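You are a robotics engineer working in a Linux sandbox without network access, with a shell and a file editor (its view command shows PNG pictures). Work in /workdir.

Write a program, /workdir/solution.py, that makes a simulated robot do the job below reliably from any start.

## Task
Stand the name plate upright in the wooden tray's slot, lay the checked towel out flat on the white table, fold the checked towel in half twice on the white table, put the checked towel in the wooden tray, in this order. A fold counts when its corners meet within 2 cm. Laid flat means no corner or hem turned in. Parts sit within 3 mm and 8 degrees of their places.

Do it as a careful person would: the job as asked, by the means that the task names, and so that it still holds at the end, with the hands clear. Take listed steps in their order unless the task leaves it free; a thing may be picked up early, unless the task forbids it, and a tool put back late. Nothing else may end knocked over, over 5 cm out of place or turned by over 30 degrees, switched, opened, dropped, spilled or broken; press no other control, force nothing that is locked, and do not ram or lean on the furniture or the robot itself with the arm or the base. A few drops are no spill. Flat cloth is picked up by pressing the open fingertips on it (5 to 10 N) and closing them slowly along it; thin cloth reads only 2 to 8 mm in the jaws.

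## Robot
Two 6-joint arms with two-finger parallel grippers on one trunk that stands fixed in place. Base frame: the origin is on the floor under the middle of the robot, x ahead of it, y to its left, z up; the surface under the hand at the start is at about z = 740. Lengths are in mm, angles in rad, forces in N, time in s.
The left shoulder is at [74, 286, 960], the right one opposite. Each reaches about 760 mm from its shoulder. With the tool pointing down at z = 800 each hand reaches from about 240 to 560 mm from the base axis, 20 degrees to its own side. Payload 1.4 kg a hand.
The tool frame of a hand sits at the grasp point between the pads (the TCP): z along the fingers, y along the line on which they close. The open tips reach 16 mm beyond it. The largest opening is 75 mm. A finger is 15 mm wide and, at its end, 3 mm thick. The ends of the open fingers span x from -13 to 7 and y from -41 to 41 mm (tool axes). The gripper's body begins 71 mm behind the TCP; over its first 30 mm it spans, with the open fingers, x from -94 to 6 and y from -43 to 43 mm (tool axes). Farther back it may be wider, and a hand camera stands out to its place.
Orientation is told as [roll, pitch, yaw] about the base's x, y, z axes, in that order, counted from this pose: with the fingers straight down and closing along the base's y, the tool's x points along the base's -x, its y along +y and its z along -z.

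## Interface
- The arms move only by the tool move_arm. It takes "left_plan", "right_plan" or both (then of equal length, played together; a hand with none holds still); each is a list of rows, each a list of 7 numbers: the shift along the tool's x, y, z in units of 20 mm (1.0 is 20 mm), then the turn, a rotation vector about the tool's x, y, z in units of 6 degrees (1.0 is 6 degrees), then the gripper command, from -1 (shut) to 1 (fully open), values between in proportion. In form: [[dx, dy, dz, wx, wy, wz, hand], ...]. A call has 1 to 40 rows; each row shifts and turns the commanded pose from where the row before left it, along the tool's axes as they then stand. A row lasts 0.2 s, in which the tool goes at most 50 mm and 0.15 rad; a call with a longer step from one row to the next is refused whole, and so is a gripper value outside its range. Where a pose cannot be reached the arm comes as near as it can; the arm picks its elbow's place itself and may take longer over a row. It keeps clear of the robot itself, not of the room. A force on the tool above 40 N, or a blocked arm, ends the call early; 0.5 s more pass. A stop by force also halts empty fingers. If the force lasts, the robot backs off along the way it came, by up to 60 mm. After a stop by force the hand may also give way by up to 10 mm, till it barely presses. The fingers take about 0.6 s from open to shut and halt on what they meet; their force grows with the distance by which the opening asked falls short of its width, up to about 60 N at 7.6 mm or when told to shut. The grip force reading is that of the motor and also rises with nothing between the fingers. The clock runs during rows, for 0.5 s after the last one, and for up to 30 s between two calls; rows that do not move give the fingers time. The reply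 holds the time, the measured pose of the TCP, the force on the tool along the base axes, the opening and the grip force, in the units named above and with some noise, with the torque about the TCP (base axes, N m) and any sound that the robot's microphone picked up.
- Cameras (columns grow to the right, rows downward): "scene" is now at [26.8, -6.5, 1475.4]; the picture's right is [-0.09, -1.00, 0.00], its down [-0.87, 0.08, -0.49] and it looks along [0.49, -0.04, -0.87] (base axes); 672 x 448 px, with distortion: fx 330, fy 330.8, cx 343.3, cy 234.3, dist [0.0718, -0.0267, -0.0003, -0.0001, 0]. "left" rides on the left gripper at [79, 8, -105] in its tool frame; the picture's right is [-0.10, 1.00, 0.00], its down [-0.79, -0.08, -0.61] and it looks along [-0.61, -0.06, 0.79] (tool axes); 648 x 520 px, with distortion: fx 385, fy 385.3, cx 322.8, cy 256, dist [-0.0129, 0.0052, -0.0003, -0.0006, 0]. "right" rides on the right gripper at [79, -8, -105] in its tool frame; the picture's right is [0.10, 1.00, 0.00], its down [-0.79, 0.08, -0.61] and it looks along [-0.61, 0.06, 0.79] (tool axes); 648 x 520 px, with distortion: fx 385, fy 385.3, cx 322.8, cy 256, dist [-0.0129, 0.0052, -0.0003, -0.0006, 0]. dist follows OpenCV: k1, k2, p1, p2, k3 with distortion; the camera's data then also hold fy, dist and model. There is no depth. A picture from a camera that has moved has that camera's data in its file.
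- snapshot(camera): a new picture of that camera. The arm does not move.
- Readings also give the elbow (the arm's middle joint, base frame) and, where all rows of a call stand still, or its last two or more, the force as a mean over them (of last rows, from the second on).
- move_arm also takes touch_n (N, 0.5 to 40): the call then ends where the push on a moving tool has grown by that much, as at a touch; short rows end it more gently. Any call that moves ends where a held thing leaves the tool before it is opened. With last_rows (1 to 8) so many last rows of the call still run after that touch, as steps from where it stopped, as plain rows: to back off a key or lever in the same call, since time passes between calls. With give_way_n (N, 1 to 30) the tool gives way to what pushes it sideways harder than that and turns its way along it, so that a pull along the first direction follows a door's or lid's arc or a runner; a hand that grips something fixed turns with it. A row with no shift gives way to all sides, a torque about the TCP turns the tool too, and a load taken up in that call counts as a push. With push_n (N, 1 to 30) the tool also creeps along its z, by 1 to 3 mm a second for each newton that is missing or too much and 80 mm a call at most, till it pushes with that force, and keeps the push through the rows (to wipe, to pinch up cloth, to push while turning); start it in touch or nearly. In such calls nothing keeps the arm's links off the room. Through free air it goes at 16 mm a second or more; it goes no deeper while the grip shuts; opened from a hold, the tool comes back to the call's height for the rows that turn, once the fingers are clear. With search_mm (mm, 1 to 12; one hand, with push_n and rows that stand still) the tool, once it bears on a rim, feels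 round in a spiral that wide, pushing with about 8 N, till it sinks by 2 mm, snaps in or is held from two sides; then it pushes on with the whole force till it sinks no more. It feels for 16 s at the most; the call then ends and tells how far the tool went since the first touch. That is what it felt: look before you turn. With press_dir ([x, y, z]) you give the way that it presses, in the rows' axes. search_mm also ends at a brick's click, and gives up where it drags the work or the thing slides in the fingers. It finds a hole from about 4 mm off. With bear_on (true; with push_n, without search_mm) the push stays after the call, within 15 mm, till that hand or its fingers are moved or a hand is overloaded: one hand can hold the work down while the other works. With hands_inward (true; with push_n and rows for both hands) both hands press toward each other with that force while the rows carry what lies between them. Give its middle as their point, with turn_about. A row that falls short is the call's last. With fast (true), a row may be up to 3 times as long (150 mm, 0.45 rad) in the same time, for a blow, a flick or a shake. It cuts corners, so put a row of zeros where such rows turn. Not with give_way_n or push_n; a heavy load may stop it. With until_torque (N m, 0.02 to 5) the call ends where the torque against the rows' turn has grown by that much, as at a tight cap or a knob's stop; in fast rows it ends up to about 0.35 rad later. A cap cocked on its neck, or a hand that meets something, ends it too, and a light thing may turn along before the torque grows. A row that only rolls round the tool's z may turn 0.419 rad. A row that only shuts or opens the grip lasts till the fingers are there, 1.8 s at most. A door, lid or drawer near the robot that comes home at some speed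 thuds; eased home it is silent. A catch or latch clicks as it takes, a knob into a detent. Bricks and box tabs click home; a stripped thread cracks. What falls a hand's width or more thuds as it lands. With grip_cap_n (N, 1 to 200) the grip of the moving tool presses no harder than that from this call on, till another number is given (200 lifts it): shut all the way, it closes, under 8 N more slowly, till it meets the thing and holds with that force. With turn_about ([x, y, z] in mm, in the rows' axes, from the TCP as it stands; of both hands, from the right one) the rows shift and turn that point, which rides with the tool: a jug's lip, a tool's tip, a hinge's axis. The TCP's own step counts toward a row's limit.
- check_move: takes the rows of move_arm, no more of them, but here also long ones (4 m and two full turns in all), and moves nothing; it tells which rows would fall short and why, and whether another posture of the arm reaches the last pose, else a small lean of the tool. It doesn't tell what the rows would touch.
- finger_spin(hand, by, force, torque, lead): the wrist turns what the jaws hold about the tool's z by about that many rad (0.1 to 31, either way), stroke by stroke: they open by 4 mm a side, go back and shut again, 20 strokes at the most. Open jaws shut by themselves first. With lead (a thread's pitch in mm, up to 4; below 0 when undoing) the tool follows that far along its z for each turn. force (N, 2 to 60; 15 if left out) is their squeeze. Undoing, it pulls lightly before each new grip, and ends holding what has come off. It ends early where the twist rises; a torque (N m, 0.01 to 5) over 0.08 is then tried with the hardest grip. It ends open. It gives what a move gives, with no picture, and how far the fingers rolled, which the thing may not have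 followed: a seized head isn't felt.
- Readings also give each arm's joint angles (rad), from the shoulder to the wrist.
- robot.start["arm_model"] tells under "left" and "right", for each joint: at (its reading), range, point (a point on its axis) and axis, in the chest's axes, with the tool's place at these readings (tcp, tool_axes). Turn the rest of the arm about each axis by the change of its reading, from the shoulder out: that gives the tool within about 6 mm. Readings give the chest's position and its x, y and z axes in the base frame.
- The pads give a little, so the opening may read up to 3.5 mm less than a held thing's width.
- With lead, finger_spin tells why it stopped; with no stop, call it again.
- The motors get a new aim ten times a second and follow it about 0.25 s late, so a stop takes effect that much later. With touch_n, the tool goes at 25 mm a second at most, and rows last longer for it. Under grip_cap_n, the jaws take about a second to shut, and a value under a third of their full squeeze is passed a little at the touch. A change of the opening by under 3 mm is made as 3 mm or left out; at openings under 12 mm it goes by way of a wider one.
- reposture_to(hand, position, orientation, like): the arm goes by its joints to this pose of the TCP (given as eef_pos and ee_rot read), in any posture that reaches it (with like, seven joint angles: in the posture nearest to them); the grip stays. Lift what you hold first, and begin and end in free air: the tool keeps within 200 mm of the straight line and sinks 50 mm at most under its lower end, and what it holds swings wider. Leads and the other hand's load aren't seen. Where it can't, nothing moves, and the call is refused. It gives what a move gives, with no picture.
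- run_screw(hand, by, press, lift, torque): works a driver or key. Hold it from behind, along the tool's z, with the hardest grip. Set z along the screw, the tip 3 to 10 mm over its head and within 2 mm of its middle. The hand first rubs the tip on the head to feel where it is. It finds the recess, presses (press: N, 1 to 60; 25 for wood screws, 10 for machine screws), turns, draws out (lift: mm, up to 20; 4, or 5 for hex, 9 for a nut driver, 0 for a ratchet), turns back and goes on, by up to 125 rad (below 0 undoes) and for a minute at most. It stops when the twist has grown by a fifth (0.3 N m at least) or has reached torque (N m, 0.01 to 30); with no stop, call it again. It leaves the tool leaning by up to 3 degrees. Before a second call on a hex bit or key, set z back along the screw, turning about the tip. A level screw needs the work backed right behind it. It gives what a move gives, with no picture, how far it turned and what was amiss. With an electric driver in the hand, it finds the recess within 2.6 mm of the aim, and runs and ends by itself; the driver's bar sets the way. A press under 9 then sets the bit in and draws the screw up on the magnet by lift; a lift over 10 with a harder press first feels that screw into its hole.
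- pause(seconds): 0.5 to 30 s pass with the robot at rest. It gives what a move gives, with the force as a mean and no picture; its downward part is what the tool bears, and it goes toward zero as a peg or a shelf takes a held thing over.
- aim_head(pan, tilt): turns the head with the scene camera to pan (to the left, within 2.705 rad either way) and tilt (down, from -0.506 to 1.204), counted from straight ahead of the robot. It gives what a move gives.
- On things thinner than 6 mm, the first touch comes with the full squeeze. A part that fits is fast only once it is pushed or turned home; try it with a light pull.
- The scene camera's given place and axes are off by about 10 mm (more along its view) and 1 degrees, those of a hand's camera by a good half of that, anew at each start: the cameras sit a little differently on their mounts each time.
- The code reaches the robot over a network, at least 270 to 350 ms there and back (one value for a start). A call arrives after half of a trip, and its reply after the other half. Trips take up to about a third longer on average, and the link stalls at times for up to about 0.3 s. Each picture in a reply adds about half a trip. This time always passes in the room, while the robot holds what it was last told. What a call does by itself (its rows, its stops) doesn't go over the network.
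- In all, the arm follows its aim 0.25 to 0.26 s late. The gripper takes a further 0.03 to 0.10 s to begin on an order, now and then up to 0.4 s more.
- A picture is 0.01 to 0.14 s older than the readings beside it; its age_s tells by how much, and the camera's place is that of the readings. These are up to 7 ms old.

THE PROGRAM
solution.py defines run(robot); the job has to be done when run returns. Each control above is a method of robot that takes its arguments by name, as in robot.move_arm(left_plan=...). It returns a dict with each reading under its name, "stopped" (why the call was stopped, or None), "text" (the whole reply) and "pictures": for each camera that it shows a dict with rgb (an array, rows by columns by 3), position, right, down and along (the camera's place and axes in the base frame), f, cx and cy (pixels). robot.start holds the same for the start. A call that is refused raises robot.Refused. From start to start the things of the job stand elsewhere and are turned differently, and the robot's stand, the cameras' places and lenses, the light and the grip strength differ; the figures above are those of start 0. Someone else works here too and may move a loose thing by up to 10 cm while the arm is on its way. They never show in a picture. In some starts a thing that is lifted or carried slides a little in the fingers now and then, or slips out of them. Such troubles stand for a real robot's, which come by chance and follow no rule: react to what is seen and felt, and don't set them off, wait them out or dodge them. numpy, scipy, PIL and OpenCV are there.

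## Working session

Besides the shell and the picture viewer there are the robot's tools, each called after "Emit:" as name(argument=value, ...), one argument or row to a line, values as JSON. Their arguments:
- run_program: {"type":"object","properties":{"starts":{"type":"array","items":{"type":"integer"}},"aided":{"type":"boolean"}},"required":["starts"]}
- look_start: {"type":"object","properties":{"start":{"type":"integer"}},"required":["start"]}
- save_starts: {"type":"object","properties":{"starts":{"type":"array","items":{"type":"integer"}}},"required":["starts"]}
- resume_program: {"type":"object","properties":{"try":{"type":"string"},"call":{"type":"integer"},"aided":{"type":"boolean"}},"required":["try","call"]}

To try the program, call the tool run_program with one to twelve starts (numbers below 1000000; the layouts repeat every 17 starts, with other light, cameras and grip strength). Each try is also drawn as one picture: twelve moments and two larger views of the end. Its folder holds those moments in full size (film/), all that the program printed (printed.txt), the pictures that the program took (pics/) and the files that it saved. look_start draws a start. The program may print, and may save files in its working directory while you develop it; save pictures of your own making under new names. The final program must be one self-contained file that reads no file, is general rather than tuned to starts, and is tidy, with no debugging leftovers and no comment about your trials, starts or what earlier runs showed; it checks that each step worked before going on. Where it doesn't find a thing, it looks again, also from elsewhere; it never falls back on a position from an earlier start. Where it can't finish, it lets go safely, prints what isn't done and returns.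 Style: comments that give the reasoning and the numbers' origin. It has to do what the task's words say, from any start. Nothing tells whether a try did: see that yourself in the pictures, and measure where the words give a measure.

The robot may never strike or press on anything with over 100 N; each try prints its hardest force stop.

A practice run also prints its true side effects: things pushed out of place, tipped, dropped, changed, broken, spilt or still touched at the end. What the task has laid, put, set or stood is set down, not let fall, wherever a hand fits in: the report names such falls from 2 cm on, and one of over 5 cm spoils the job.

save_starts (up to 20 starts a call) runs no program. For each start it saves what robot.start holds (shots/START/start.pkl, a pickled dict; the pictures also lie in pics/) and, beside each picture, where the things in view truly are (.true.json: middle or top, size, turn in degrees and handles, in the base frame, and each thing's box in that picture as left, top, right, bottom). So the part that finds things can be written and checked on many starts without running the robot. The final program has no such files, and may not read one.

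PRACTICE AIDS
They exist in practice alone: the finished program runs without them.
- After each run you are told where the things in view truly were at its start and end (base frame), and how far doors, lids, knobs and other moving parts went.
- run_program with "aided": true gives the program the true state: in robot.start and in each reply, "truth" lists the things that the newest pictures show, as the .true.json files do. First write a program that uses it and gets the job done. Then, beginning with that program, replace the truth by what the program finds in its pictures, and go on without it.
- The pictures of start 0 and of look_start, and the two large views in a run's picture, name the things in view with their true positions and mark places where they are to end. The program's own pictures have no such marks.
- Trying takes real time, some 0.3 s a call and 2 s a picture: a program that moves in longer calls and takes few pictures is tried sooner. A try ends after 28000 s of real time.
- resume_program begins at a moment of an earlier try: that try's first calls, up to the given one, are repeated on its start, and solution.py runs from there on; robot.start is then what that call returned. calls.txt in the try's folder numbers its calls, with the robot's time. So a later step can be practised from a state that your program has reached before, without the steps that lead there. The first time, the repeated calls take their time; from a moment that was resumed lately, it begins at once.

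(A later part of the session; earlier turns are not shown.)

```bash
cd /workdir; cat src/k_cloth.py; cat tools/f.sh; cat src/dev.py
```

```text
# ---------------------------------------------------------------- handling cloth

PINCH_MM = 44.0          # narrower jaws raise too low a pleat to hold
HEM_GRIP = vec(14, 32)   # from the side and from the held hem: the sides then hang straight
LOW_Z = TABLE_Z + 15     # fingertips at the end of a lay-down
STRIP_Z = TABLE_Z + 45   # down to here the strip of cloth beyond the fingers hangs free
WIDE_SPAN = 260.0        # two grippers that face each other need this much

# Where to pinch, the heading along which the jaws are to close, and the heading toward the towel's middle.
Spot = namedtuple("Spot", "point closing inward")


class Lost(Exception):
    """The towel isn't in the hand, or not where it was seen: look again."""


class OutOfReach(Lost):
    """No pose of the hand gets to that spot."""


def both(angle):
    """A direction for the left hand and its mirror image for the right one."""
    return {hand: SIDE[hand] * np.radians(angle) for hand in HANDS}


def yaw_of(R):
    return heading(R[:, 1]) - np.pi / 2


def shifted(spot, shift):
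    return spot._replace(point=spot.point + shift)


def by_hand(spots):
    return dict(zip(HANDS, sorted(spots, key=lambda spot: -spot.point[1])))


def line_spots(sheet, v, inset):
    """The two grips on the line that lies v mm from the hem 0-1; their jaws close across it, toward a larger v."""
    frames = sheet.frames(vec((inset, v), (TOWEL[0] - inset, v)))
    return by_hand(Spot(frame[:2], frame[2] + np.pi / 2, frame[2] + turn) for frame, turn in zip(frames, (0, np.pi)))


def glide(start, end, high, low):
    """The way of a lay-down. It sinks at 45 degrees and then levels out, so that the hand outruns the cloth it pays out."""
    return [np.r_[start + s * (end - start), low + (high - low) * (1 - s) ** 1.4] for s in np.linspace(0, 1, 8)]


class ClothHands:
    """Pinches, stretches and lays down. The towel is stiff and keeps its creases. So the jaws close along
    its threads (a slanting crease turns a corner in), each hand turns with the cloth it holds, and cloth is
    always laid down trailing, which draws it flat."""

    def __init__(self, station):
        self.station, self.body = station, station.body
        self.holds = {}       # for each hand that holds cloth: the heading toward the towel's middle, counted from its yaw
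        for arm in self.body.arm.values():
            arm.floor = self.floor

    def floor(self, points):
        """The height of the table, the tray, the name plate or the robot's stand, with some room round them."""
        stand = (points[..., 0] < 170) & (np.abs(points[..., 1]) < 420)
        points = into(self.station.tray, points)
        tray, plate = (np.abs(points) < TRAY_HALF + 25).all(-1), (np.abs(points - (BOX_X, 0)) < (55, 75)).all(-1)
        return np.select([stand, plate, tray], [895, RIM_Z + 35, RIM_Z], TABLE_Z)

    def look(self):
        return self.station.look_at_table(self.holds)

    def room(self, half=TOWEL[0] / 2 + 40, wish=0.0):
        """The table's near and far x, and the y nearest to wish that has that much free table on both sides."""
        (near, right), (far, left) = self.station.table
        rim = out_of(self.station.tray, TRAY_HALF * SQUARE)[:, 1]
        right, left = (right, rim.min()) if self.station.near == "left" else (rim.max(), left)
        spare = min(half, (left - right) / 2)
        return near, far, float(np.clip(wish, right + spare, left - spare))

    def nearer_hand(self, point):
        return "left" if point[1] > 0 else "right"

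    def azimuth(self, hand, point):
        return heading(point - self.body.arm[hand].base[:2])

    def pinch_pose(self, hand, spot, slew=20):
        """Of the two yaws that close the jaws that way, the one whose camera looks at the cloth, if the arm allows."""
        low, high = self.station.table
        wish = heading(along(spot.inward) + 0.3 * along(self.azimuth(hand, spot.point) - SIDE[hand] * 0.5))
        yaw = wish + wrap(spot.closing + np.pi / 2 - wish, np.pi)
        if ((spot.point > low + 20) & (spot.point < high - 60)).all():
            for turn, off in ((0, 10), (np.pi, 10), (0, slew), (np.pi, slew)):
                pose = self.body.arm[hand].reach(at_height(spot.point, TABLE_Z), yaw + turn, 0.0, True, off)
                if pose is not None:
                    return pose
        raise OutOfReach("%s %s" % (hand, spot.point))

    def within_reach(self, spots):
        try:
            return all([self.pinch_pose(hand, spot) for hand, spot in spots.items()])
        except OutOfReach:
            return False

    def hover(self, poses, height, grip):
        self.body.move({h: (p + height * UP, R) for h, (p, R) in poses.items()}, by_joints=True, grip=grip)
        self.body.settle(poses)

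    def peer(self, spots, height):
        """Each hand's own view of its spot from that height; backing off keeps the spot between the fingers."""
        poses = {}
        for hand, spot in spots.items():
            p, R = self.pinch_pose(hand, spot, 60)
            p, arm = p + height * UP, self.body.arm[hand]
            back = p - 0.6 * (height - 30) * along(yaw_of(R))
            poses[hand] = (back, R) if arm.fits(back, R, 0.05) else (p, R) if arm.fits(p, R, 0.03) else (
                arm.reach(at_height(spot.point, TABLE_Z + height), yaw_of(R)))
            if poses[hand] is None:
                raise OutOfReach
        self.hover(poses, 0, 1.0)
        return {hand: Top(self.body.look(hand), self.station.table, self.station.tray) for hand in spots}

    def match(self, spots, top):
        """The scene camera is off by up to 20 mm, half the pattern's period. So each hand looks for the
        towel's outline from high up, and then for the checks round its spot. Returns the shifts and the close views."""
        shifts = dict.fromkeys(spots, vec(0, 0))
        for height, radius, reach in ((150, 240, 36), (30, 70, 14)):
            views = self.peer({h: shifted(spot, shifts[h]) for h, spot in spots.items()}, height)
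            for hand, close in views.items():
                shifts[hand], likeness = top.offset(close, spots[hand].point, shifts[hand], radius, reach)
                if likeness < 0.76:
                    raise Lost
        return shifts, views

    def take(self, spots, top):
        shifts = self.match(spots, top)[0]
        self.pinch({hand: shifted(spot, shifts[hand]) for hand, spot in spots.items()})

    def pressed(self, hand, p, R, less=0.0):
        """The aim that presses the fingertips down at that pose. The arm is the softer the farther it reaches. Fingertips
        that lie beyond the wrist would skid outward as it gives way, by about a fifth of that overhang."""
        arm = self.body.arm[hand]
        out = (p - arm.base) * (1, 1, 0)
        joints = arm.joints(p, R)
        if joints is None:
            raise OutOfReach
        overhang = (p + TIP * R[:, 2] - arm.points(joints)[2]) @ unit(out)
        return p - (PRESS - less + 0.06 * max(norm(out) - 420, -60)) * UP - 0.2 * max(overhang, 0) * unit(out), R

    def level(self, hands):
        """Half a degree of roll puts all the load on one fingertip, which then only drags the cloth. The
        torque (0.15 N m or more) tells which one, so each hand rolls till it turns round."""
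        body, sides = self.body, dict.fromkeys(hands, 0)
        for _ in range(5):
            goals = {}
            for hand, before in list(sides.items()):
                p, R = body.aim(hand)
                axis = unit(np.cross(UP, R[:, 1]))
                torque = axis @ body.now[hand + "_moment"]
                print("   level", hand[0], "%.2f" % torque)
                sides[hand] = side = np.sign(torque) * (abs(torque) > 0.08)
                if side:
                    axes = rot(np.radians(0.45 if side == -before else 0.9) * side * axis) @ R
                    goals[hand] = p + TIP * (R - axes)[:, 2], axes
                if side in (0, -before):
                    del sides[hand]
            if goals:
                body.move(goals, rest=int(bool(sides)))
            if not sides:
                return

    def press(self, poses, tolerance, more=0.0):
        """Presses the open fingertips down at these poses. The joints' friction sets them off by some mm; if that is
        too much, they try once more. Across the line on which they close, half as much again is allowed."""
        body, misses = self.body, dict.fromkeys(poses, np.zeros(3))
        for _ in range(2):
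            aims = {h: (p - misses[h], R) for h, (p, R) in poses.items()}
            body.move({h: [(p + 12 * UP, R), (p + 3 * UP, R), self.pressed(h, p, R, -more)] for h, (p, R) in aims.items()}, step=10, rest=1)
            misses = {h: np.clip(body.tip(h) - p - TIP * R[:, 2], -10, 10) * (1, 1, 0) for h, (p, R) in poses.items()}
            print("   miss", *misses.values())
            if all(max(abs(miss @ poses[h][1][:, 1]), norm(miss) / 1.5) < tolerance for h, miss in misses.items()):
                break
        self.level(poses)

    def pinch(self, spots, tolerance=8):
        """Presses the open fingertips on the cloth and closes them along it."""
        body = self.body
        poses = {hand: self.pinch_pose(hand, spot, 30) for hand, spot in spots.items()}
        self.hover(poses, np.clip(min(body.tip(hand)[2] for hand in spots) - TABLE_Z - 8, 22, 55), opening(PINCH_MM))
        self.press(poses, tolerance)
        felt = {h: (np.degrees(body.pose(h)[1][2, 1]), body.pose(h)[1][:, 0] @ body.now[h + "_moment"], body.tip(h)[2] - TABLE_Z, body.now[h + "_wrist_force"][2]) for h in poses}
        if body.jaws(poses, -1.0, rows=5):
            body.jaws(poses, -1.0, rows=2)          # a pleat that gives way can end the call early
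        body.move({h: (p + 16 * UP, R) for h, (p, R) in poses.items()}, step=14)
        for hand, (p, R) in poses.items():
            dev_pinch(body, hand, poses[hand], felt[hand])
            if body.width(hand) > 0.5:
                self.holds[hand] = spots[hand].inward - yaw_of(R)
        if any(hand not in self.holds for hand in spots):
            raise Lost

    def inward(self, hand):
        return yaw_of(self.body.aim(hand)[1]) + self.holds[hand]

    def carry(self, ways, step=30):
        """ways: for each hand a list of places for its fingertips, each with the heading that its cloth is to have there."""
        goals = {}
        for hand, way in ways.items():
            goals[hand] = [self.body.arm[hand].hold(tip, inward - self.holds[hand], *swing) for tip, inward, *swing in way]
            if any(pose is None for pose in goals[hand]):
                raise Lost("no hold %s %s" % (hand, way))
        stopped = self.body.move(goals, step=step, by_joints=True)
        if stopped: print("STOP", stopped[:70], {h: self.body.tip(h).round() for h in ways})
        if stopped or any(self.body.width(hand) < 0.3 for hand in ways):
            raise Lost

    def carry_pair(self, way, span, inward, swing=0.0):
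        """The fingers swing away from the robot by that angle along the way."""
        self.carry({h: [(middle + vec(0, SIDE[h] * span / 2, 0), inward[h], share * swing)
                        for middle, share in zip(way, np.linspace(0, 1, len(way)))] for h in HANDS}, 25)

    def stretch(self, middle, most, inward):
        """Lifts the towel, turns it square to the robot and moves the hands apart till it holds them back; returns that span."""
        body, ways = self.body, {}
        left, right = (body.tip(hand) for hand in HANDS)
        span, turn = min(max(norm(left - right) - 15, WIDE_SPAN), most - 8), heading(left - right) - np.pi / 2
        for hand in HANDS:
            ways[hand] = [(s * middle + (1 - s) * (left + right) / 2 + SIDE[hand] * span / 2 * along(np.pi / 2 + share * turn),
                           self.inward(hand) if share == 1 else inward[hand] + share * turn) for s, share in ((0.25, 1), (0.65, 0.5), (1, 0))]
        self.carry(ways)
        while True:
            lag = sum(SIDE[h] * (body.aim(h)[0] - body.pose(h)[0])[1] for h in HANDS)
            if lag > 12 or span >= most:
                print("  span %.0f lag %.0f" % (span, lag))
                return span - np.clip(lag - 6, 0, 20)
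            span = min(span + 22, most)
            self.carry_pair([middle], span, inward)

    def release(self, slides):
        """The fingertips open while they press on the table: that spreads the pleat again. Sliding
        meanwhile, they spread it to that side only."""
        body, lands, strokes, ups = self.body, {}, {}, {}
        for hand, slide in slides.items():
            p, R = body.aim(hand)
            p, R = body.arm[hand].reach(at_height(p + TIP * R[:, 2] + slide, TABLE_Z), yaw_of(R), 0.0, True, 40) or (p + slide, R)
            del self.holds[hand]
            down = self.pressed(hand, p, R, 6)[0]
            lands[hand], ups[hand] = [(p - slide + 8 * UP, R), (down - slide, R)], (p + 60 * UP, R)
            strokes[hand] = [(down - max(1 - s, 0) * slide, R, opening(min(s + 0.2, 1) * (PINCH_MM + 8)))
                             for s in np.linspace(0, 1.2, 7)]
        body.move(lands, step=9)
        body.play(strokes)
        body.move(ups, step=15)

    def let_go(self, hands):
        self.release(dict.fromkeys(hands, np.zeros(3)))

    def put_down(self):
        """Lowers whatever the hands still hold to the table and lets go; empty hands rise clear of it."""
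        body = self.body
        self.holds = {hand: hold for hand, hold in self.holds.items() if body.width(hand) > 0.3}
        tips = {hand: body.tip(hand) for hand in self.holds}
        if any(tip[2] > STRIP_Z + 15 for tip in tips.values()):
            near, _, y = self.room()
            shift = vec(max(near + 140, 400), y, 0) - np.mean(list(tips.values()), 0)
            for hand, tip in tips.items():
                tips[hand] = [body.arm[hand].hold(at_height(tip + shift, z), yaw_of(body.aim(hand)[1]))
                              for z in (max(tip[2], 1000), STRIP_Z)]
            body.move({hand: way for hand, way in tips.items() if all(way)}, step=25, by_joints=True)
        if self.holds:
            self.let_go(list(self.holds))
        low = {hand: body.pose(hand) for hand in HANDS if body.tip(hand)[2] < STRIP_Z}
        if low:
            self.hover(low, 50, 1.0)

    def lay_doubled(self, hanging, span, way, end, aside=0.0):
        """Both hands lift the towel by the line they hold and lay it down, going away from the robot (way = 1) or toward it,
        with that line at x = end. The part that leads ends underneath. The hems first brush along the table, which sweeps them back."""
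        y, run = self.room(wish=aside)[2], vec(way, 0)
        span = self.stretch(vec(450, y, TABLE_Z + hanging + 25), span, both(-90))
        start = vec(end, y) - (hanging + 20) * run
        brush = at_height(np.clip(start - V.get('brush', 120) * run, (240, -np.inf), (self.room()[1] - 60, np.inf)), TABLE_Z + hanging - 10)
        if way > 0:
            self.carry_pair([brush + 25 * UP, brush] + glide(start, vec(end, y), TABLE_Z + hanging - 45, TABLE_Z + V.get('low', 60)), span, both(-90))
            return self.topple(vec(1, 0, 0))
        self.carry_pair([brush + 25 * UP, brush], span, both(-90))
        self.carry_pair(glide(start, vec(end, y), TABLE_Z + hanging - 45, TABLE_Z + 6), span, both(-90), np.radians(V.get('swing', 50)))
        self.slip_off(vec(-1, 0, 0))

    def slip_off(self, out):
        """Lets go with the fingers lying along the cloth: the upper one lifts, and the lower one draws out from under it."""
        body = self.body
        poses = {hand: body.aim(hand) for hand in self.holds}
        print("   slip", [(body.tip(h), np.degrees(np.arccos(-R[2, 2])).round()) for h, (p, R) in poses.items()])
        body.play({h: [(p + width / 2 * R[:, 1] * np.sign(R[2, 1]) + back * out + 0.2 * back * UP, R, opening(width + 3))
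                       for width, back in ((6, 0), (12, 0), (12, 0), (12, 8), (12, 16), (12, 24), (12, 34))] for h, (p, R) in poses.items()})
        self.holds.clear()
        body.move({h: (body.aim(h)[0] + 80 * UP, R) for h, (_, R) in poses.items()}, step=20)

    def topple(self, out):
        """Lets go just above the table and tips the pleat outward. Pressed down upright, its foot would take a second crease."""
        body = self.body
        poses = {hand: body.aim(hand) for hand in self.holds}
        print("   topple", [(body.tip(h), np.degrees(np.arccos(-R[2, 2])).round()) for h, (p, R) in poses.items()])
        body.play({h: [(p + (width / 2 + push) * out, R, opening(width + 3))
                       for width, push in ((8, 0), (16, 0), (24, 4), (32, 10), (32, 16), (32, 22))] for h, (p, R) in poses.items()})
        self.holds.clear()
        body.move({h: (body.aim(h)[0] + 60 * UP, R) for h, (_, R) in poses.items()}, step=20)
#!/bin/bash
cd /workdir; (cat tmp/cal$1.py; echo "V=dict($2)"; cat tmp/e${3:-F}.py) > exp.py; tools/build.sh; python -c "import solution"


# ---- development aids
import time as _time, pickle as _pickle
np.set_printoptions(precision=1, suppress=True, linewidth=220)
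rad = np.radians
import builtins as _b
say = _b.print
if __name__ == '<run_path>':
    def print(*a, **k):
        with open('log.txt', 'a') as f: _b.print(*a, **k, file=f)


class Spy:
    def __init__(self, robot, verbose=True):
        self._r = robot; self.start = robot.start; self.Refused = robot.Refused; self.n = 0; self.truth = robot.start.get('truth'); self.v = verbose
        self.log = []
        self.last = robot.start

    def __getattr__(self, name):
        f = getattr(self._r, name)
        def call(**k):
            t0 = _time.time()
            r = f(**k); self.n += 1
            if r.get('truth'): self.truth = r['truth']
            if 'left_eef_pos' in r: self.last = r
            if name != 'snapshot' and r.get('stopped') and 'touch_n' not in k and not self.v: print('#%d STOPPED %s' % (self.n, r['stopped'][:100]), [np.round(r[h + '_wrist_force']) for h in HANDS])
            if V.get('trace') and name == 'move_arm' and self.thing('checked towel'):
                print('#%d' % self.n, ' '.join('%d,%d,%d' % (c[0], c[1], c[2] - 741) for c in self.thing('checked towel')['own_corners']), '|', ' '.join('%d,%d,%d w%.1f' % (*r[h + '_eef_pos'], r[h + '_grip_width']) for h in HANDS))
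            if name == 'snapshot':
                rec = dict(pic=r['pictures'][k['camera']], truth=r.get('truth'), cam=k['camera'], state={a: b for a, b in self.last.items() if a not in ('pictures', 'text', 'truth', 'arm_model')})
                rec['pic'] = dict(rec['pic']); rec['png'] = cv2.imencode('.png', rec['pic'].pop('rgb')[:, :, ::-1])[1].tobytes()
                _pickle.dump(rec, open('s%03d_%s.pkl' % (self.n, k['camera']), 'wb'))
                if self.v: print('#%d snap %s' % (self.n, k['camera']))
            elif name == 'move_arm' and self.v:
                s = ''
                for h in HANDS:
                    if h + '_plan' in k:
                        s += ' %s n%d p%s r%s F%s w%.1f g%.0f' % (h[0], len(k[h + '_plan']), np.array(r[h + '_eef_pos']), np.degrees(r[h + '_ee_rot']), np.array(r[h + '_wrist_force']), r[h + '_grip_width'], r[h + '_grip_force'])
                extra = [l for l in r['text'].split('\n') if not l.startswith(('stopped', 'time', 'left_', 'right_', 'left joints', 'right joints', 'chest', 'head'))]
                print('#%d t%.1f%s %s %s real %.1f' % (self.n, r['time'], s, (r['stopped'] or '')[:90], extra or '', _time.time() - t0))
            return r
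        return call

    def thing(self, name):
        for t in self.truth or []:
            if t['name'] == name: return t


def dev_pinch(body, h, pose, felt=(0, 0, 0, 0)):
    t = body.robot.thing('checked towel'); p = pose[0] + TIP * pose[1][:, 2]
    d = np.linalg.norm(np.array(t['own_corners'])[:, :2] - p[:2], axis=1) if t else np.zeros(1)
    print('#%d %s %d,%d y%d w%.1f c%d d%.0f r%.1f M%.2f z%.0f F%.0f' % (body.robot.n, h[0], p[0], p[1], np.degrees(wrap(heading(pose[1][:, 1]) - np.pi / 2)), body.width(h), d.argmin(), d.min(), *felt))


def dev_state(body, sheets):
    t = body.robot.thing('checked towel'); s = sheets[0] if sheets else None
    print('#%d t%.0f open %s' % (body.robot.n, body.now['time'], t and '%s(%s)' % (t['lies_open'], ','.join('%d' % (c[2] - 741) for c in t['own_corners']))), [len(x.members) for x in sheets[:3]],
          s and '%s faults %d slack %.0f' % (' '.join('%.2f' % c.flaw for c in s.corners), s.faults().sum(), s.slack()))
    if body.now['time'] > LIMIT: raise Trouble('time')


def dev_fold(body, frame, seen, sheet):
    t = body.robot.thing('checked towel'); c = np.array(t['own_corners']) if t else np.zeros((4, 3))
    print('#%d t%.0f FOLD' % (body.robot.n, body.now['time']), frame[:2].round(), np.degrees(frame[2]).round(), seen.round(), sheet and len(sheet.members), 'true',
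          ' '.join('%d,%d,%d' % (*into(frame, q), q[2] - 741) for q in c), 'z', t and [int(q[2] - 741) for q in t['corners']], t and int(t['top_z'] - 741), 'gaps', [int(norm(c[a] - c[b])) for a, b in ((0, 1), (2, 3), (0, 3), (1, 2), (0, 2), (1, 3))])


LIMIT = 1e9


def resumed(robot, cal):
    r = Spy(robot, False); s = Station.__new__(Station); b = s.body = Body.__new__(Body); s.robot = b.robot = r
    b.now = r.pause(seconds=0.5); A = np.array
    b.arm = {h: Arm(ARM_MODEL[h], A(b.now["chest position"], float)) for h in HANDS}
    for h in HANDS: b.arm[h].error = A(cal['error'][h])
    b.grip = {h: 1.0 if b.width(h) > 60 else opening(b.width(h)) if b.width(h) > 8 else -1.0 for h in HANDS}
    b.told = {h: b.reading(h) for h in HANDS}
    b.mount = {c: A(m) for c, m in cal['mount'].items()}; b.seat = {h: (A(p), A(R)) for h, (p, R) in cal['seat'].items()}
    s.tray, s.table, s.near = A(cal['tray']), tuple(A(cal['table'])), 'right'
    save_cal(s)
    return r, s


def save_cal(s):
    _pickle.dump((s.tray, s.body.mount, {h: s.body.arm[h].error for h in HANDS}, s.table), open('cal.pkl', 'wb'))


def blame(e):
    import traceback
    print(type(e).__name__, ' '.join('%s:%d' % (x.name, x.lineno) for x in traceback.extract_tb(e.__traceback__)[1:]), e)


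ARM_MODEL = {'left': {'at': [0.77405, 0.30491, 0.0, 1.56032, 1.27357, 1.57446, 0.77004], 'range': [[-2.58309, 3.01942], [-1.53589, 2.05949], [0.0, 0.0], [0.03491, 3.05433], [-1.53589, 1.53589], [0.03491, 3.10669], [-2.05949, 2.05949]], 'point': [[60.0, 300.0, -40.9], [74.3, 286.0, 0.0], [74.3, 286.0, 0.0], [131.0, 230.6, 251.8], [311.1, 54.5, 238.1], [339.5, 26.8, 164.2], [311.4, 54.4, 128.8]], 'axis': [[0.0, 0.0, -1.0], [0.6991, 0.715, 0.0], [0.0, 0.0, 0.0], [0.6991, 0.715, 0.0], [0.6991, 0.715, 0.0], [0.715, -0.6991, 0.0028], [-0.0046, -0.0007, 1.0]], 'slides': [False, False, False, False, False, False, False], 'tcp': [268.0, 54.7, -2.4], 'tool_axes': [[-1.0, 0.004, -0.0046], [0.004, 1.0, 0.0007], [0.0046, 0.0007, -1.0]]}, 'right': {'at': [0.46565, 0.14364, 0.0, 1.60727, 1.38876, 1.56661, 0.46408], 'range': [[-2.58309, 3.01942], [-1.53589, 2.05949], [0.0, 0.0], [0.03491, 3.05433], [-1.53589, 1.53589], [0.03491, 3.10669], [-2.05949, 2.05949]], 'point': [[60.0, -300.0, -40.9], [77.9, -291.0, 0.0], [77.9, -291.0, 0.0], [111.6, -274.0, 261.3], [336.6, -161.0, 276.4], [372.0, -143.2, 202.5], [336.7, -160.8, 167.1]], 'axis': [[0.0, 0.0, 1.0], [-0.4491, 0.8935, 0.0], [0.0, 0.0, 0.0], [-0.4491, 0.8935, 0.0], [-0.4491, 0.8935, 0.0], [-0.8935, -0.4491, -0.0021], [0.0, 0.0046, -1.0]], 'slides': [False, False, False, False, False, False, False], 'tcp': [292.7, -160.2, 36.1], 'tool_axes': [[-1.0, -0.0016, 0.0], [-0.0016, 1.0, 0.0046], [0.0, 0.0046, -1.0]]}}


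V = {}


def dev_look(body, frame):
    body.look('scene'); dev_fold(body, frame, vec(0, 0), None)
```

```bash
cd /workdir; cat src/a_core.py; cat exp_all.py; cat tmp/eF.py; cat tools/build.sh
```

```text
from collections import namedtuple

import numpy as np
import cv2
from scipy import ndimage, optimize
from scipy.spatial.transform import Rotation

HANDS = ("left", "right")
SIDE = {"left": 1.0, "right": -1.0}
OTHER = {"left": "right", "right": "left"}
UP = np.array([0.0, 0.0, 1.0])
TABLE_Z = 740.0                       # given height of the work surface
TIP = 16.0                            # the fingertips reach this far beyond the TCP
OPEN_MM = 75.0
DOWN = np.diag([-1.0, 1.0, -1.0])     # tool axes at roll = pitch = yaw = 0
HAND_HULL = np.array([(x, y, z) for y in (-50, 50) for x, z in ((-94, -71), (6, -71), (50, -90), (100, -100))])  # body, camera


class Trouble(Exception):
    """A step cannot be done."""


# ---------------------------------------------------------------- geometry

def vec(*v):
    return np.array(v, float)


def norm(v):
    return float(np.linalg.norm(v))


def unit(v):
    return np.asarray(v, float) / max(norm(v), 1e-9)


def at_height(p, z):
    return vec(p[0], p[1], z)


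def heading(v):
    return float(np.arctan2(v[1], v[0]))


def along(angle):
    return vec(np.cos(angle), np.sin(angle), 0.0)


def wrap(angle, period=2 * np.pi):
    return (angle + period / 2) % period - period / 2


def rot(v):
    return Rotation.from_rotvec(v).as_matrix()


def rotvec(R):
    return Rotation.from_matrix(R).as_rotvec()


def tool_down(yaw, lean=0.0, roll=0.0):
    """Fingers down with the hand camera looking toward yaw; lean swings the fingertips
    that way (about the closing line), roll swings them to the left of it."""
    cy, sy, cl, sl, cr, sr = np.cos(yaw), np.sin(yaw), np.cos(lean), np.sin(lean), np.cos(roll), np.sin(roll)
    return (np.array([[cy, -sy, 0], [sy, cy, 0], [0, 0, 1]]) @ np.array([[cl, 0, -sl], [0, 1, 0], [sl, 0, cl]])
            @ np.array([[1, 0, 0], [0, cr, -sr], [0, sr, cr]]) @ DOWN)


# ---------------------------------------------------------------- arm kinematics

class Arm:
    """Closed-form kinematics; the lengths and limits are taken from the robot's arm_model.
    Joints here: azimuth, shoulder, elbow, wrist pitch, wrist side tilt, roll."""

    def __init__(self, model, chest):
        point, axis = np.array(model["point"]) + chest, np.array(model["axis"])
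        at, limits = np.array(model["at"]), np.array(model["range"])
        self.base = at_height(point[0], point[1][2])
        self.offset = norm(point[1] - self.base)
        self.upper, self.fore = norm(point[3] - point[1]), norm(point[4] - point[3])
        self.crank = at[1] + at[3] - np.arccos((point[4] - point[3])[2] / self.fore)
        wrist = point[6] + axis[6] * ((point[5] - point[6]) @ axis[6])
        self.link = norm(wrist - point[4])
        self.tcp = np.array(model["tool_axes"]) @ (np.array(model["tcp"]) + chest - wrist)
        self.limits = np.array([[-2.5, 2.5], limits[1], limits[3], limits[4],
                                limits[5] - np.pi / 2, limits[6]])
        self.error = np.zeros(6)
        self.floor = lambda points: TABLE_Z          # how high the things under these points are

    def points(self, q):
        """Shoulder, elbow, wrist pitch joint and wrist centre."""
        out = along(q[0])
        pts = [self.base + self.offset * out]
        for length, a in ((self.upper, q[1]), (self.fore, q[1] + q[2] - self.crank),
                          (self.link, q[1] + q[2] + q[3])):
            pts.append(pts[-1] + length * (out * np.sin(a) + UP * np.cos(a)))
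        return pts

    def pose(self, q):
        R = self.axes(q[0], q[1] + q[2] + q[3], q[4], q[5])
        return self.points(q)[3] + R @ self.tcp, R

    @staticmethod
    def axes(azimuth, pitch, side, roll):
        return rot(UP * azimuth) @ Rotation.from_euler("YXZ", [pitch, side, roll]).as_matrix()

    def angles(self, p, R):
        """The inverse of axes."""
        azimuth = heading(p - R @ self.tcp - self.base)
        c, s = np.cos(azimuth), np.sin(azimuth)
        M = np.array([[c, s, 0], [-s, c, 0], [0, 0, 1]]) @ R
        return vec(azimuth, np.arctan2(M[0, 2], M[2, 2]) % (2 * np.pi),
                   -np.arcsin(np.clip(M[1, 2], -1, 1)), np.arctan2(M[1, 0], M[1, 1]))

    def true(self, p, R, sign=1.0):
        """Where the hand is when it reads (p, R): each joint's reading is off by a steady angle."""
        q = self.joints(p, R)
        return (p, R) if q is None else self.pose(q + sign * self.error)

    def read(self, p, R):
        return self.true(p, R, -1.0)

    def joints(self, p, R):
        """The elbow-up solution, or None beyond the arm's length."""
        w = p - R @ self.tcp - self.base
        azimuth, pitch, side, roll = self.angles(p, R)
        r = np.hypot(w[0], w[1]) - self.offset - self.link * np.sin(pitch)
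        z = w[2] - self.link * np.cos(pitch)
        bend = (r * r + z * z - self.upper ** 2 - self.fore ** 2) / (2 * self.upper * self.fore)
        if abs(bend) >= 1:
            return None
        bend = np.arccos(bend)
        shoulder = np.arctan2(r, z) - np.arctan2(self.fore * np.sin(bend), self.upper + self.fore * np.cos(bend))
        elbow = bend + self.crank
        return vec(azimuth, shoulder, elbow, pitch - shoulder - elbow, side, roll)

    def margin(self, p, R):
        """Rad left to the nearest joint limit; a nearly straight elbow counts as one."""
        q = self.joints(p, R)
        if q is None:
            return -1.0
        q = q - self.error
        return float(min((q - self.limits[:, 0]).min(), (self.limits[:, 1] - q).min(),
                         q[2] - self.crank - 0.3))

    def fits(self, p, R, margin=0.1):
        hull = p + HAND_HULL @ R.T
        return (hull[:, 2] - self.floor(hull)).min() > 12 and self.margin(p, R) > margin

    def reach(self, tip, yaw, lean=0.0, on_table=False, slew=90):
        """The pose with the fingertips at tip that is nearest to the wished lean and yaw, slew degrees off at the
        most. On the table both tips must be level, and beyond 38 degrees of lean the camera would touch."""
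        leans = np.arange(-22, 39, 4) if on_table else np.arange(-10, 91, 8)
        rolls = [0] if on_table else np.arange(-60, 61, 10)
        grid = np.radians([(t, l, r) for t in np.arange(-slew, slew + 1, 5 if on_table else 10) for l in leans for r in rolls])
        grid = np.vstack([[0, lean, 0], grid])
        cost = (9 if on_table else 1) * grid[:, 0] ** 2 + (grid[:, 1] - lean) ** 2 + 1.5 * grid[:, 2] ** 2
        for turn, tilt, roll in grid[np.argsort(cost, kind="stable")]:
            R = tool_down(yaw + turn, tilt, roll)
            p = tip - TIP * R[:, 2]
            if self.fits(p, R) and (not on_table or self.margin(p + 60 * UP, R) > 0.05):
                return p, R
        return None

    def hold(self, tip, yaw, swing=0.0):
        """The same for a hand that carries cloth. It swings its fingers away from the robot, as wished or to
        gain reach, if possible about the base's y, which doesn't twist a hem held between both hands."""
        outward = heading(tip - self.base)
        grid = np.array([(tilt, share * outward, turn) for tilt in np.radians(np.arange(-35, 100, 5))
                         for share in (0, 0.35, 0.7, 1) for turn in np.radians(np.arange(-180, 180, 15))])
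        cost = 0.3 * (grid[:, 0] - swing) ** 2 + 2 * (grid[:, 1] * np.sin(grid[:, 0])) ** 2 + grid[:, 2] ** 2
        for tilt, way, turn in grid[np.argsort(cost, kind="stable")]:
            R = rot(tilt * along(way - np.pi / 2)) @ tool_down(yaw + turn)
            p = tip - TIP * R[:, 2]
            if self.fits(p, R, 0.12):
                return p, R
        return None


# ---------------------------------------------------------------- cameras

class View:
    """A picture with the pinhole model of its camera (R: right, down, along as columns)."""

    def __init__(self, picture, camera="scene"):
        self.camera, self.tool, self.opening = camera, None, OPEN_MM
        self.rgb = np.ascontiguousarray(picture["rgb"][:, :, :3]).astype(np.uint8)
        self.K = np.array([[picture["f"], 0, picture["cx"]],
                           [0, picture.get("fy", picture["f"]), picture["cy"]], [0, 0, 1.0]])
        self.dist = np.array(picture.get("dist", np.zeros(5)), float)
        axes = np.array([picture["right"], picture["down"], picture["along"]], float).T
        self.R = Rotation.from_matrix(axes).as_matrix()
        self.p = np.array(picture["position"], float)
        self.given = self.p, self.R

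    def hues(self, blur=0.8):
        """log(R/G) and log(G/B): shadows hardly change these."""
        f = cv2.GaussianBlur(self.rgb.astype(np.float32), (0, 0), blur) + 4
        return np.log(f[..., 0] / f[..., 1]), np.log(f[..., 1] / f[..., 2])

    def hidden(self):
        """The pixels that a hand camera's own fingers and gripper cover, with a margin."""
        mask = np.zeros(self.rgb.shape[:2], np.uint8)
        if self.tool is not None:
            p, R = self.tool
            for side in (-1, 1):
                finger = [(x, side * (self.opening / 2 + y), z) for x, y, z in
                          ((7, 0, 16), (7, 3, 16), (-13, 0, 16), (7, 27, -50), (-50, 0, -60), (7, 0, -75), (7, 20, -75))]
                cv2.fillConvexPoly(mask, cv2.convexHull(self.project(p + finger @ R.T).astype(np.int32)), 1)
            mask[int(self.project(p + R @ vec(6, 0, -64))[1]):] = 1
        return cv2.dilate(mask, np.ones((13, 13), np.uint8)) > 0

    def inside(self, pixels, margin=0):
        rows, columns = self.rgb.shape[:2]
        return ((pixels >= margin) & (pixels <= vec(columns - 1, rows - 1) - margin)).all(-1)

    def project(self, points):
        points = np.asarray(points, float)
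        c = (points - self.p) @ self.R
        depth = np.maximum(c[..., 2], 1e-3)
        x, y = c[..., 0] / depth, c[..., 1] / depth
        r2 = np.minimum(x * x + y * y, 2.2)       # the lens polynomial holds only within the picture
        k1, k2, p1, p2, k3 = self.dist[:5]
        gain = 1 + r2 * (k1 + r2 * (k2 + r2 * k3))
        u = x * gain + 2 * p1 * x * y + p2 * (r2 + 2 * x * x)
        v = y * gain + p1 * (r2 + 2 * y * y) + 2 * p2 * x * y
        return np.stack([self.K[0, 0] * u + self.K[0, 2], self.K[1, 1] * v + self.K[1, 2]], -1)

    def rays(self, pixels):
        pixels = np.asarray(pixels, float)
        flat = cv2.undistortPoints(pixels.reshape(-1, 1, 2), self.K, self.dist).reshape(-1, 2)
        d = np.c_[flat, np.ones(len(flat))] @ self.R.T
        return (d / np.linalg.norm(d, axis=1, keepdims=True)).reshape(pixels.shape[:-1] + (3,))

    def on_level(self, pixels, z):
        d = self.rays(pixels)
        return self.p + d * ((z - self.p[2]) / np.minimum(d[..., 2], -1e-3))[..., None]


# ---------------------------------------------------------------- motion

ROW_MM, ROW_RAD = 20.0, np.radians(6.0)      # the units of a move_arm row


class Body:
    """Moves the arms to poses in the base frame. Rows are relative, so the commanded pose
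    (aim) is kept here; it differs from the measured one when a hand presses on something."""

    def __init__(self, robot):
        self.robot, self.now = robot, robot.start
        chest = np.array(self.now["chest position"], float)
        self.arm = {h: Arm(robot.start["arm_model"][h], chest) for h in HANDS}
        self.grip = {h: 1.0 for h in HANDS}
        self.told = {h: self.reading(h) for h in HANDS}
        self.mount = {camera: np.zeros(6) for camera in ("scene",) + HANDS}    # shift and turn, camera axes
        self.seat = {}                                                         # hand cameras, tool axes
        for hand in HANDS:
            view, (p, R) = View(robot.start["pictures"][hand]), self.reading(hand)
            self.seat[hand] = R.T @ (view.p - p), R.T @ view.R

    def reading(self, hand):
        R = Rotation.from_euler("xyz", self.now[hand + "_ee_rot"]).as_matrix() @ DOWN
        return np.array(self.now[hand + "_eef_pos"], float), R

    def pose(self, hand):
        return self.arm[hand].true(*self.reading(hand))

    def aim(self, hand):
        return self.arm[hand].true(*self.told[hand])

    def tip(self, hand):
        p, R = self.pose(hand)
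        return p + TIP * R[:, 2]

    def width(self, hand):
        return float(self.now[hand + "_grip_width"])

    def look(self, camera):
        view = View(self.robot.snapshot(camera=camera)["pictures"][camera], camera)
        if camera in HANDS:
            view.opening = self.width(camera)
        return self.correct(view)

    def correct(self, view):
        """Puts the view's camera where it truly is; a hand's view also gets the tool's pose."""
        p, R = view.given
        if view.camera in HANDS:
            shift, turn = self.seat[view.camera]
            view.tool = self.arm[view.camera].true(p - R @ turn.T @ shift, R @ turn.T)
            p, R = view.tool[0] + view.tool[1] @ shift, view.tool[1] @ turn
        mount = self.mount[view.camera]
        view.p, view.R = p + R @ mount[:3], R @ rot(mount[3:])
        return view

    def play(self, paths, **options):
        """paths: for each hand a list of (position, axes, grip), one for each row."""
        count = max(len(path) for path in paths.values())
        paths = {h: [(*self.arm[h].read(p, R), grip) for p, R, grip in path] for h, path in paths.items()}
        plans, last = {h: [] for h in paths}, dict(self.told)
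        for k in range(count):
            ends = {h: path[min(k, len(path) - 1)] for h, path in paths.items()}
            parts = max(max(norm(p - last[h][0]) / 49, norm(rotvec(last[h][1].T @ R)) / 0.148)
                        for h, (p, R, _) in ends.items())       # a row goes 50 mm and 0.15 rad at the most
            parts /= 3 if options.get("fast") else 1
            for hand, (*end, grip) in ends.items():
                for p, R in self.route(hand, last[hand], end, int(parts) + 1, False):
                    p0, R0 = last[hand]
                    row = np.r_[R0.T @ (p - p0) / ROW_MM, rotvec(R0.T @ R) / ROW_RAD, np.clip(grip, -1, 1)]
                    plans[hand].append([float(x) for x in row])
                    last[hand] = p, R
        for first in range(0, max(map(len, plans.values())), 40):
            part = {hand + "_plan": rows[first:first + 40] for hand, rows in plans.items()}
            self.now = self.robot.move_arm(**part, **options)
            for hand in plans:
                self.grip[hand] = part[hand + "_plan"][-1][6]
            if self.now["stopped"]:
                break
        stopped = self.now["stopped"]
        for hand, path in paths.items():
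            p, R = self.reading(hand)
            astray = norm(p - path[-1][0]) > 35 or norm(rotvec(R.T @ path[-1][1])) > 0.12
            self.told[hand] = (p, R) if self.now["stopped"] or astray else path[-1][:2]
            stopped = stopped or (astray and "fell short")
        return stopped

    def settle(self, hands):
        """For hands in free air. A row that falls a little short ends its call unnoticed, and all later
        rows are off by as much; friction alone leaves 7 mm and 1.2 degrees. An absolute move sets that right."""
        for hand in hands:
            (p, R), (aim, axes) = self.reading(hand), self.told[hand]
            if norm(p - aim) > 9 or norm(rotvec(R.T @ axes)) > 0.025:
                print("  settle", hand[0], "%.0f %.1f" % (norm(p - aim), np.degrees(norm(rotvec(R.T @ axes)))))
                try:
                    self.now = self.robot.reposture_to(
                        hand=hand, position=aim.tolist(), like=list(self.now[hand + "_joint angles"]),
                        orientation=Rotation.from_matrix(axes @ DOWN).as_euler("xyz").tolist())
                except self.robot.Refused:
                    self.told[hand] = p, R

    def route(self, hand, start, goal, count, by_joints):
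        """count poses from start to goal, on a straight line or evenly in the joints."""
        arm = self.arm[hand]
        steps = np.arange(1, count + 1) / count
        if by_joints:
            q0, q1 = arm.joints(*start), arm.joints(*goal)
            if q0 is not None and q1 is not None:
                return [arm.pose(q0 + s * (q1 - q0)) for s in steps]
        turn = rotvec(start[1].T @ goal[1])
        return [(start[0] + s * (goal[0] - start[0]), start[1] @ rot(s * turn)) for s in steps]

    def move(self, goals, step=40.0, by_joints=False, grip=None, rest=0, **options):
        """goals: for each hand a pose or a list of poses, passed together, at step mm a row."""
        goals = {h: g if isinstance(g, list) else [g] for h, g in goals.items()}
        last = {h: self.aim(h) for h in goals}
        paths = {h: [] for h in goals}
        for k in range(max(len(g) for g in goals.values())):
            ends = {h: g[min(k, len(g) - 1)] for h, g in goals.items()}
            count = 1
            while True:
                legs = {h: self.route(h, last[h], ends[h], count, by_joints) for h in goals}
                over = max(max(norm(b[0] - a[0]) / step, norm(rotvec(a[1].T @ b[1])) / 0.14)
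                           for h, leg in legs.items() for a, b in zip([last[h]] + leg, leg))
                if over <= 1.0:
                    break
                count = max(count + 1, int(count * over))
            for h, leg in legs.items():
                paths[h] += [(p, R, self.grip[h] if grip is None else grip) for p, R in leg]
            last = ends
        return self.play({h: path + path[-1:] * rest for h, path in paths.items()}, **options)

    def approach(self, hand, goal, back, distances):
        """Nears goal by way of these distances along back. Friction leaves the hand a few mm off its aim,
        by a lag that changes little while no joint turns back; each step makes up for most of the lag read."""
        self.move({hand: (goal[0] + distances[0] * back, goal[1])}, step=6, rest=1)
        for before, distance in zip(distances, distances[1:]):
            (p, R), (aim, axes) = self.pose(hand), self.aim(hand)
            lag = goal[0] + before * back - p
            self.move({hand: (aim + 0.75 * lag + (distance - before) * back, goal[1] @ R.T @ axes)}, step=6, rest=1)

    def jaws(self, hands, grip, rows=4, rest=2, **options):
        """Brings the fingers to grip over that many rows while the arms stand still."""
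        paths = {}
        for hand in hands:
            values = list(np.linspace(self.grip[hand], grip, rows + 1)[1:]) + [grip] * rest
            paths[hand] = [(*self.aim(hand), g) for g in values]
        return self.play(paths, **options)


def opening(mm):
    """The gripper command for that opening."""
    return 2.0 * mm / OPEN_MM - 1.0
def run(robot):
    r=Spy(robot,False); s=Station(r); s.survey(); f=Folding(s)
    try:
        PlateWork(s).run(); print('#%d t%.0f PLATE'%(r.n,s.body.now['time'])); s.feel_table(); save_cal(s)
        f.run(); say('done',s.body.now['time'])
    except Exception as e:
        blame(e); say('not done', repr(e))
        try: f.put_down()
        except Exception as e: blame(e)
    say(''.join(l[l.find('FOLD')-12:][:14].strip()+' '+l[l.find('gaps'):] for l in [l for l in open('log.txt') if 'FOLD' in l][-1:]))
LIMIT=560
V=dict(once=1)
def run(robot):
    global BITE; BITE=V.get("B",BITE)
    r,s=resumed(robot,CAL); f=Folding(s); b=s.body
    try: f.run(V.get('a',0),rad(V.get('toward',0)),V.get('way',1),V.get('z',3))
    except Exception as e: blame(e); say('not done', repr(e))
    say(V,''.join(l for l in open('log.txt') if 'offset' not in l and 'level' not in l)[-5500:])
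#!/bin/bash
cd /workdir; cat src/[a-y]_*.py src/dev.py ${1:-exp.py} > solution.py; python -m py_compile solution.py
```

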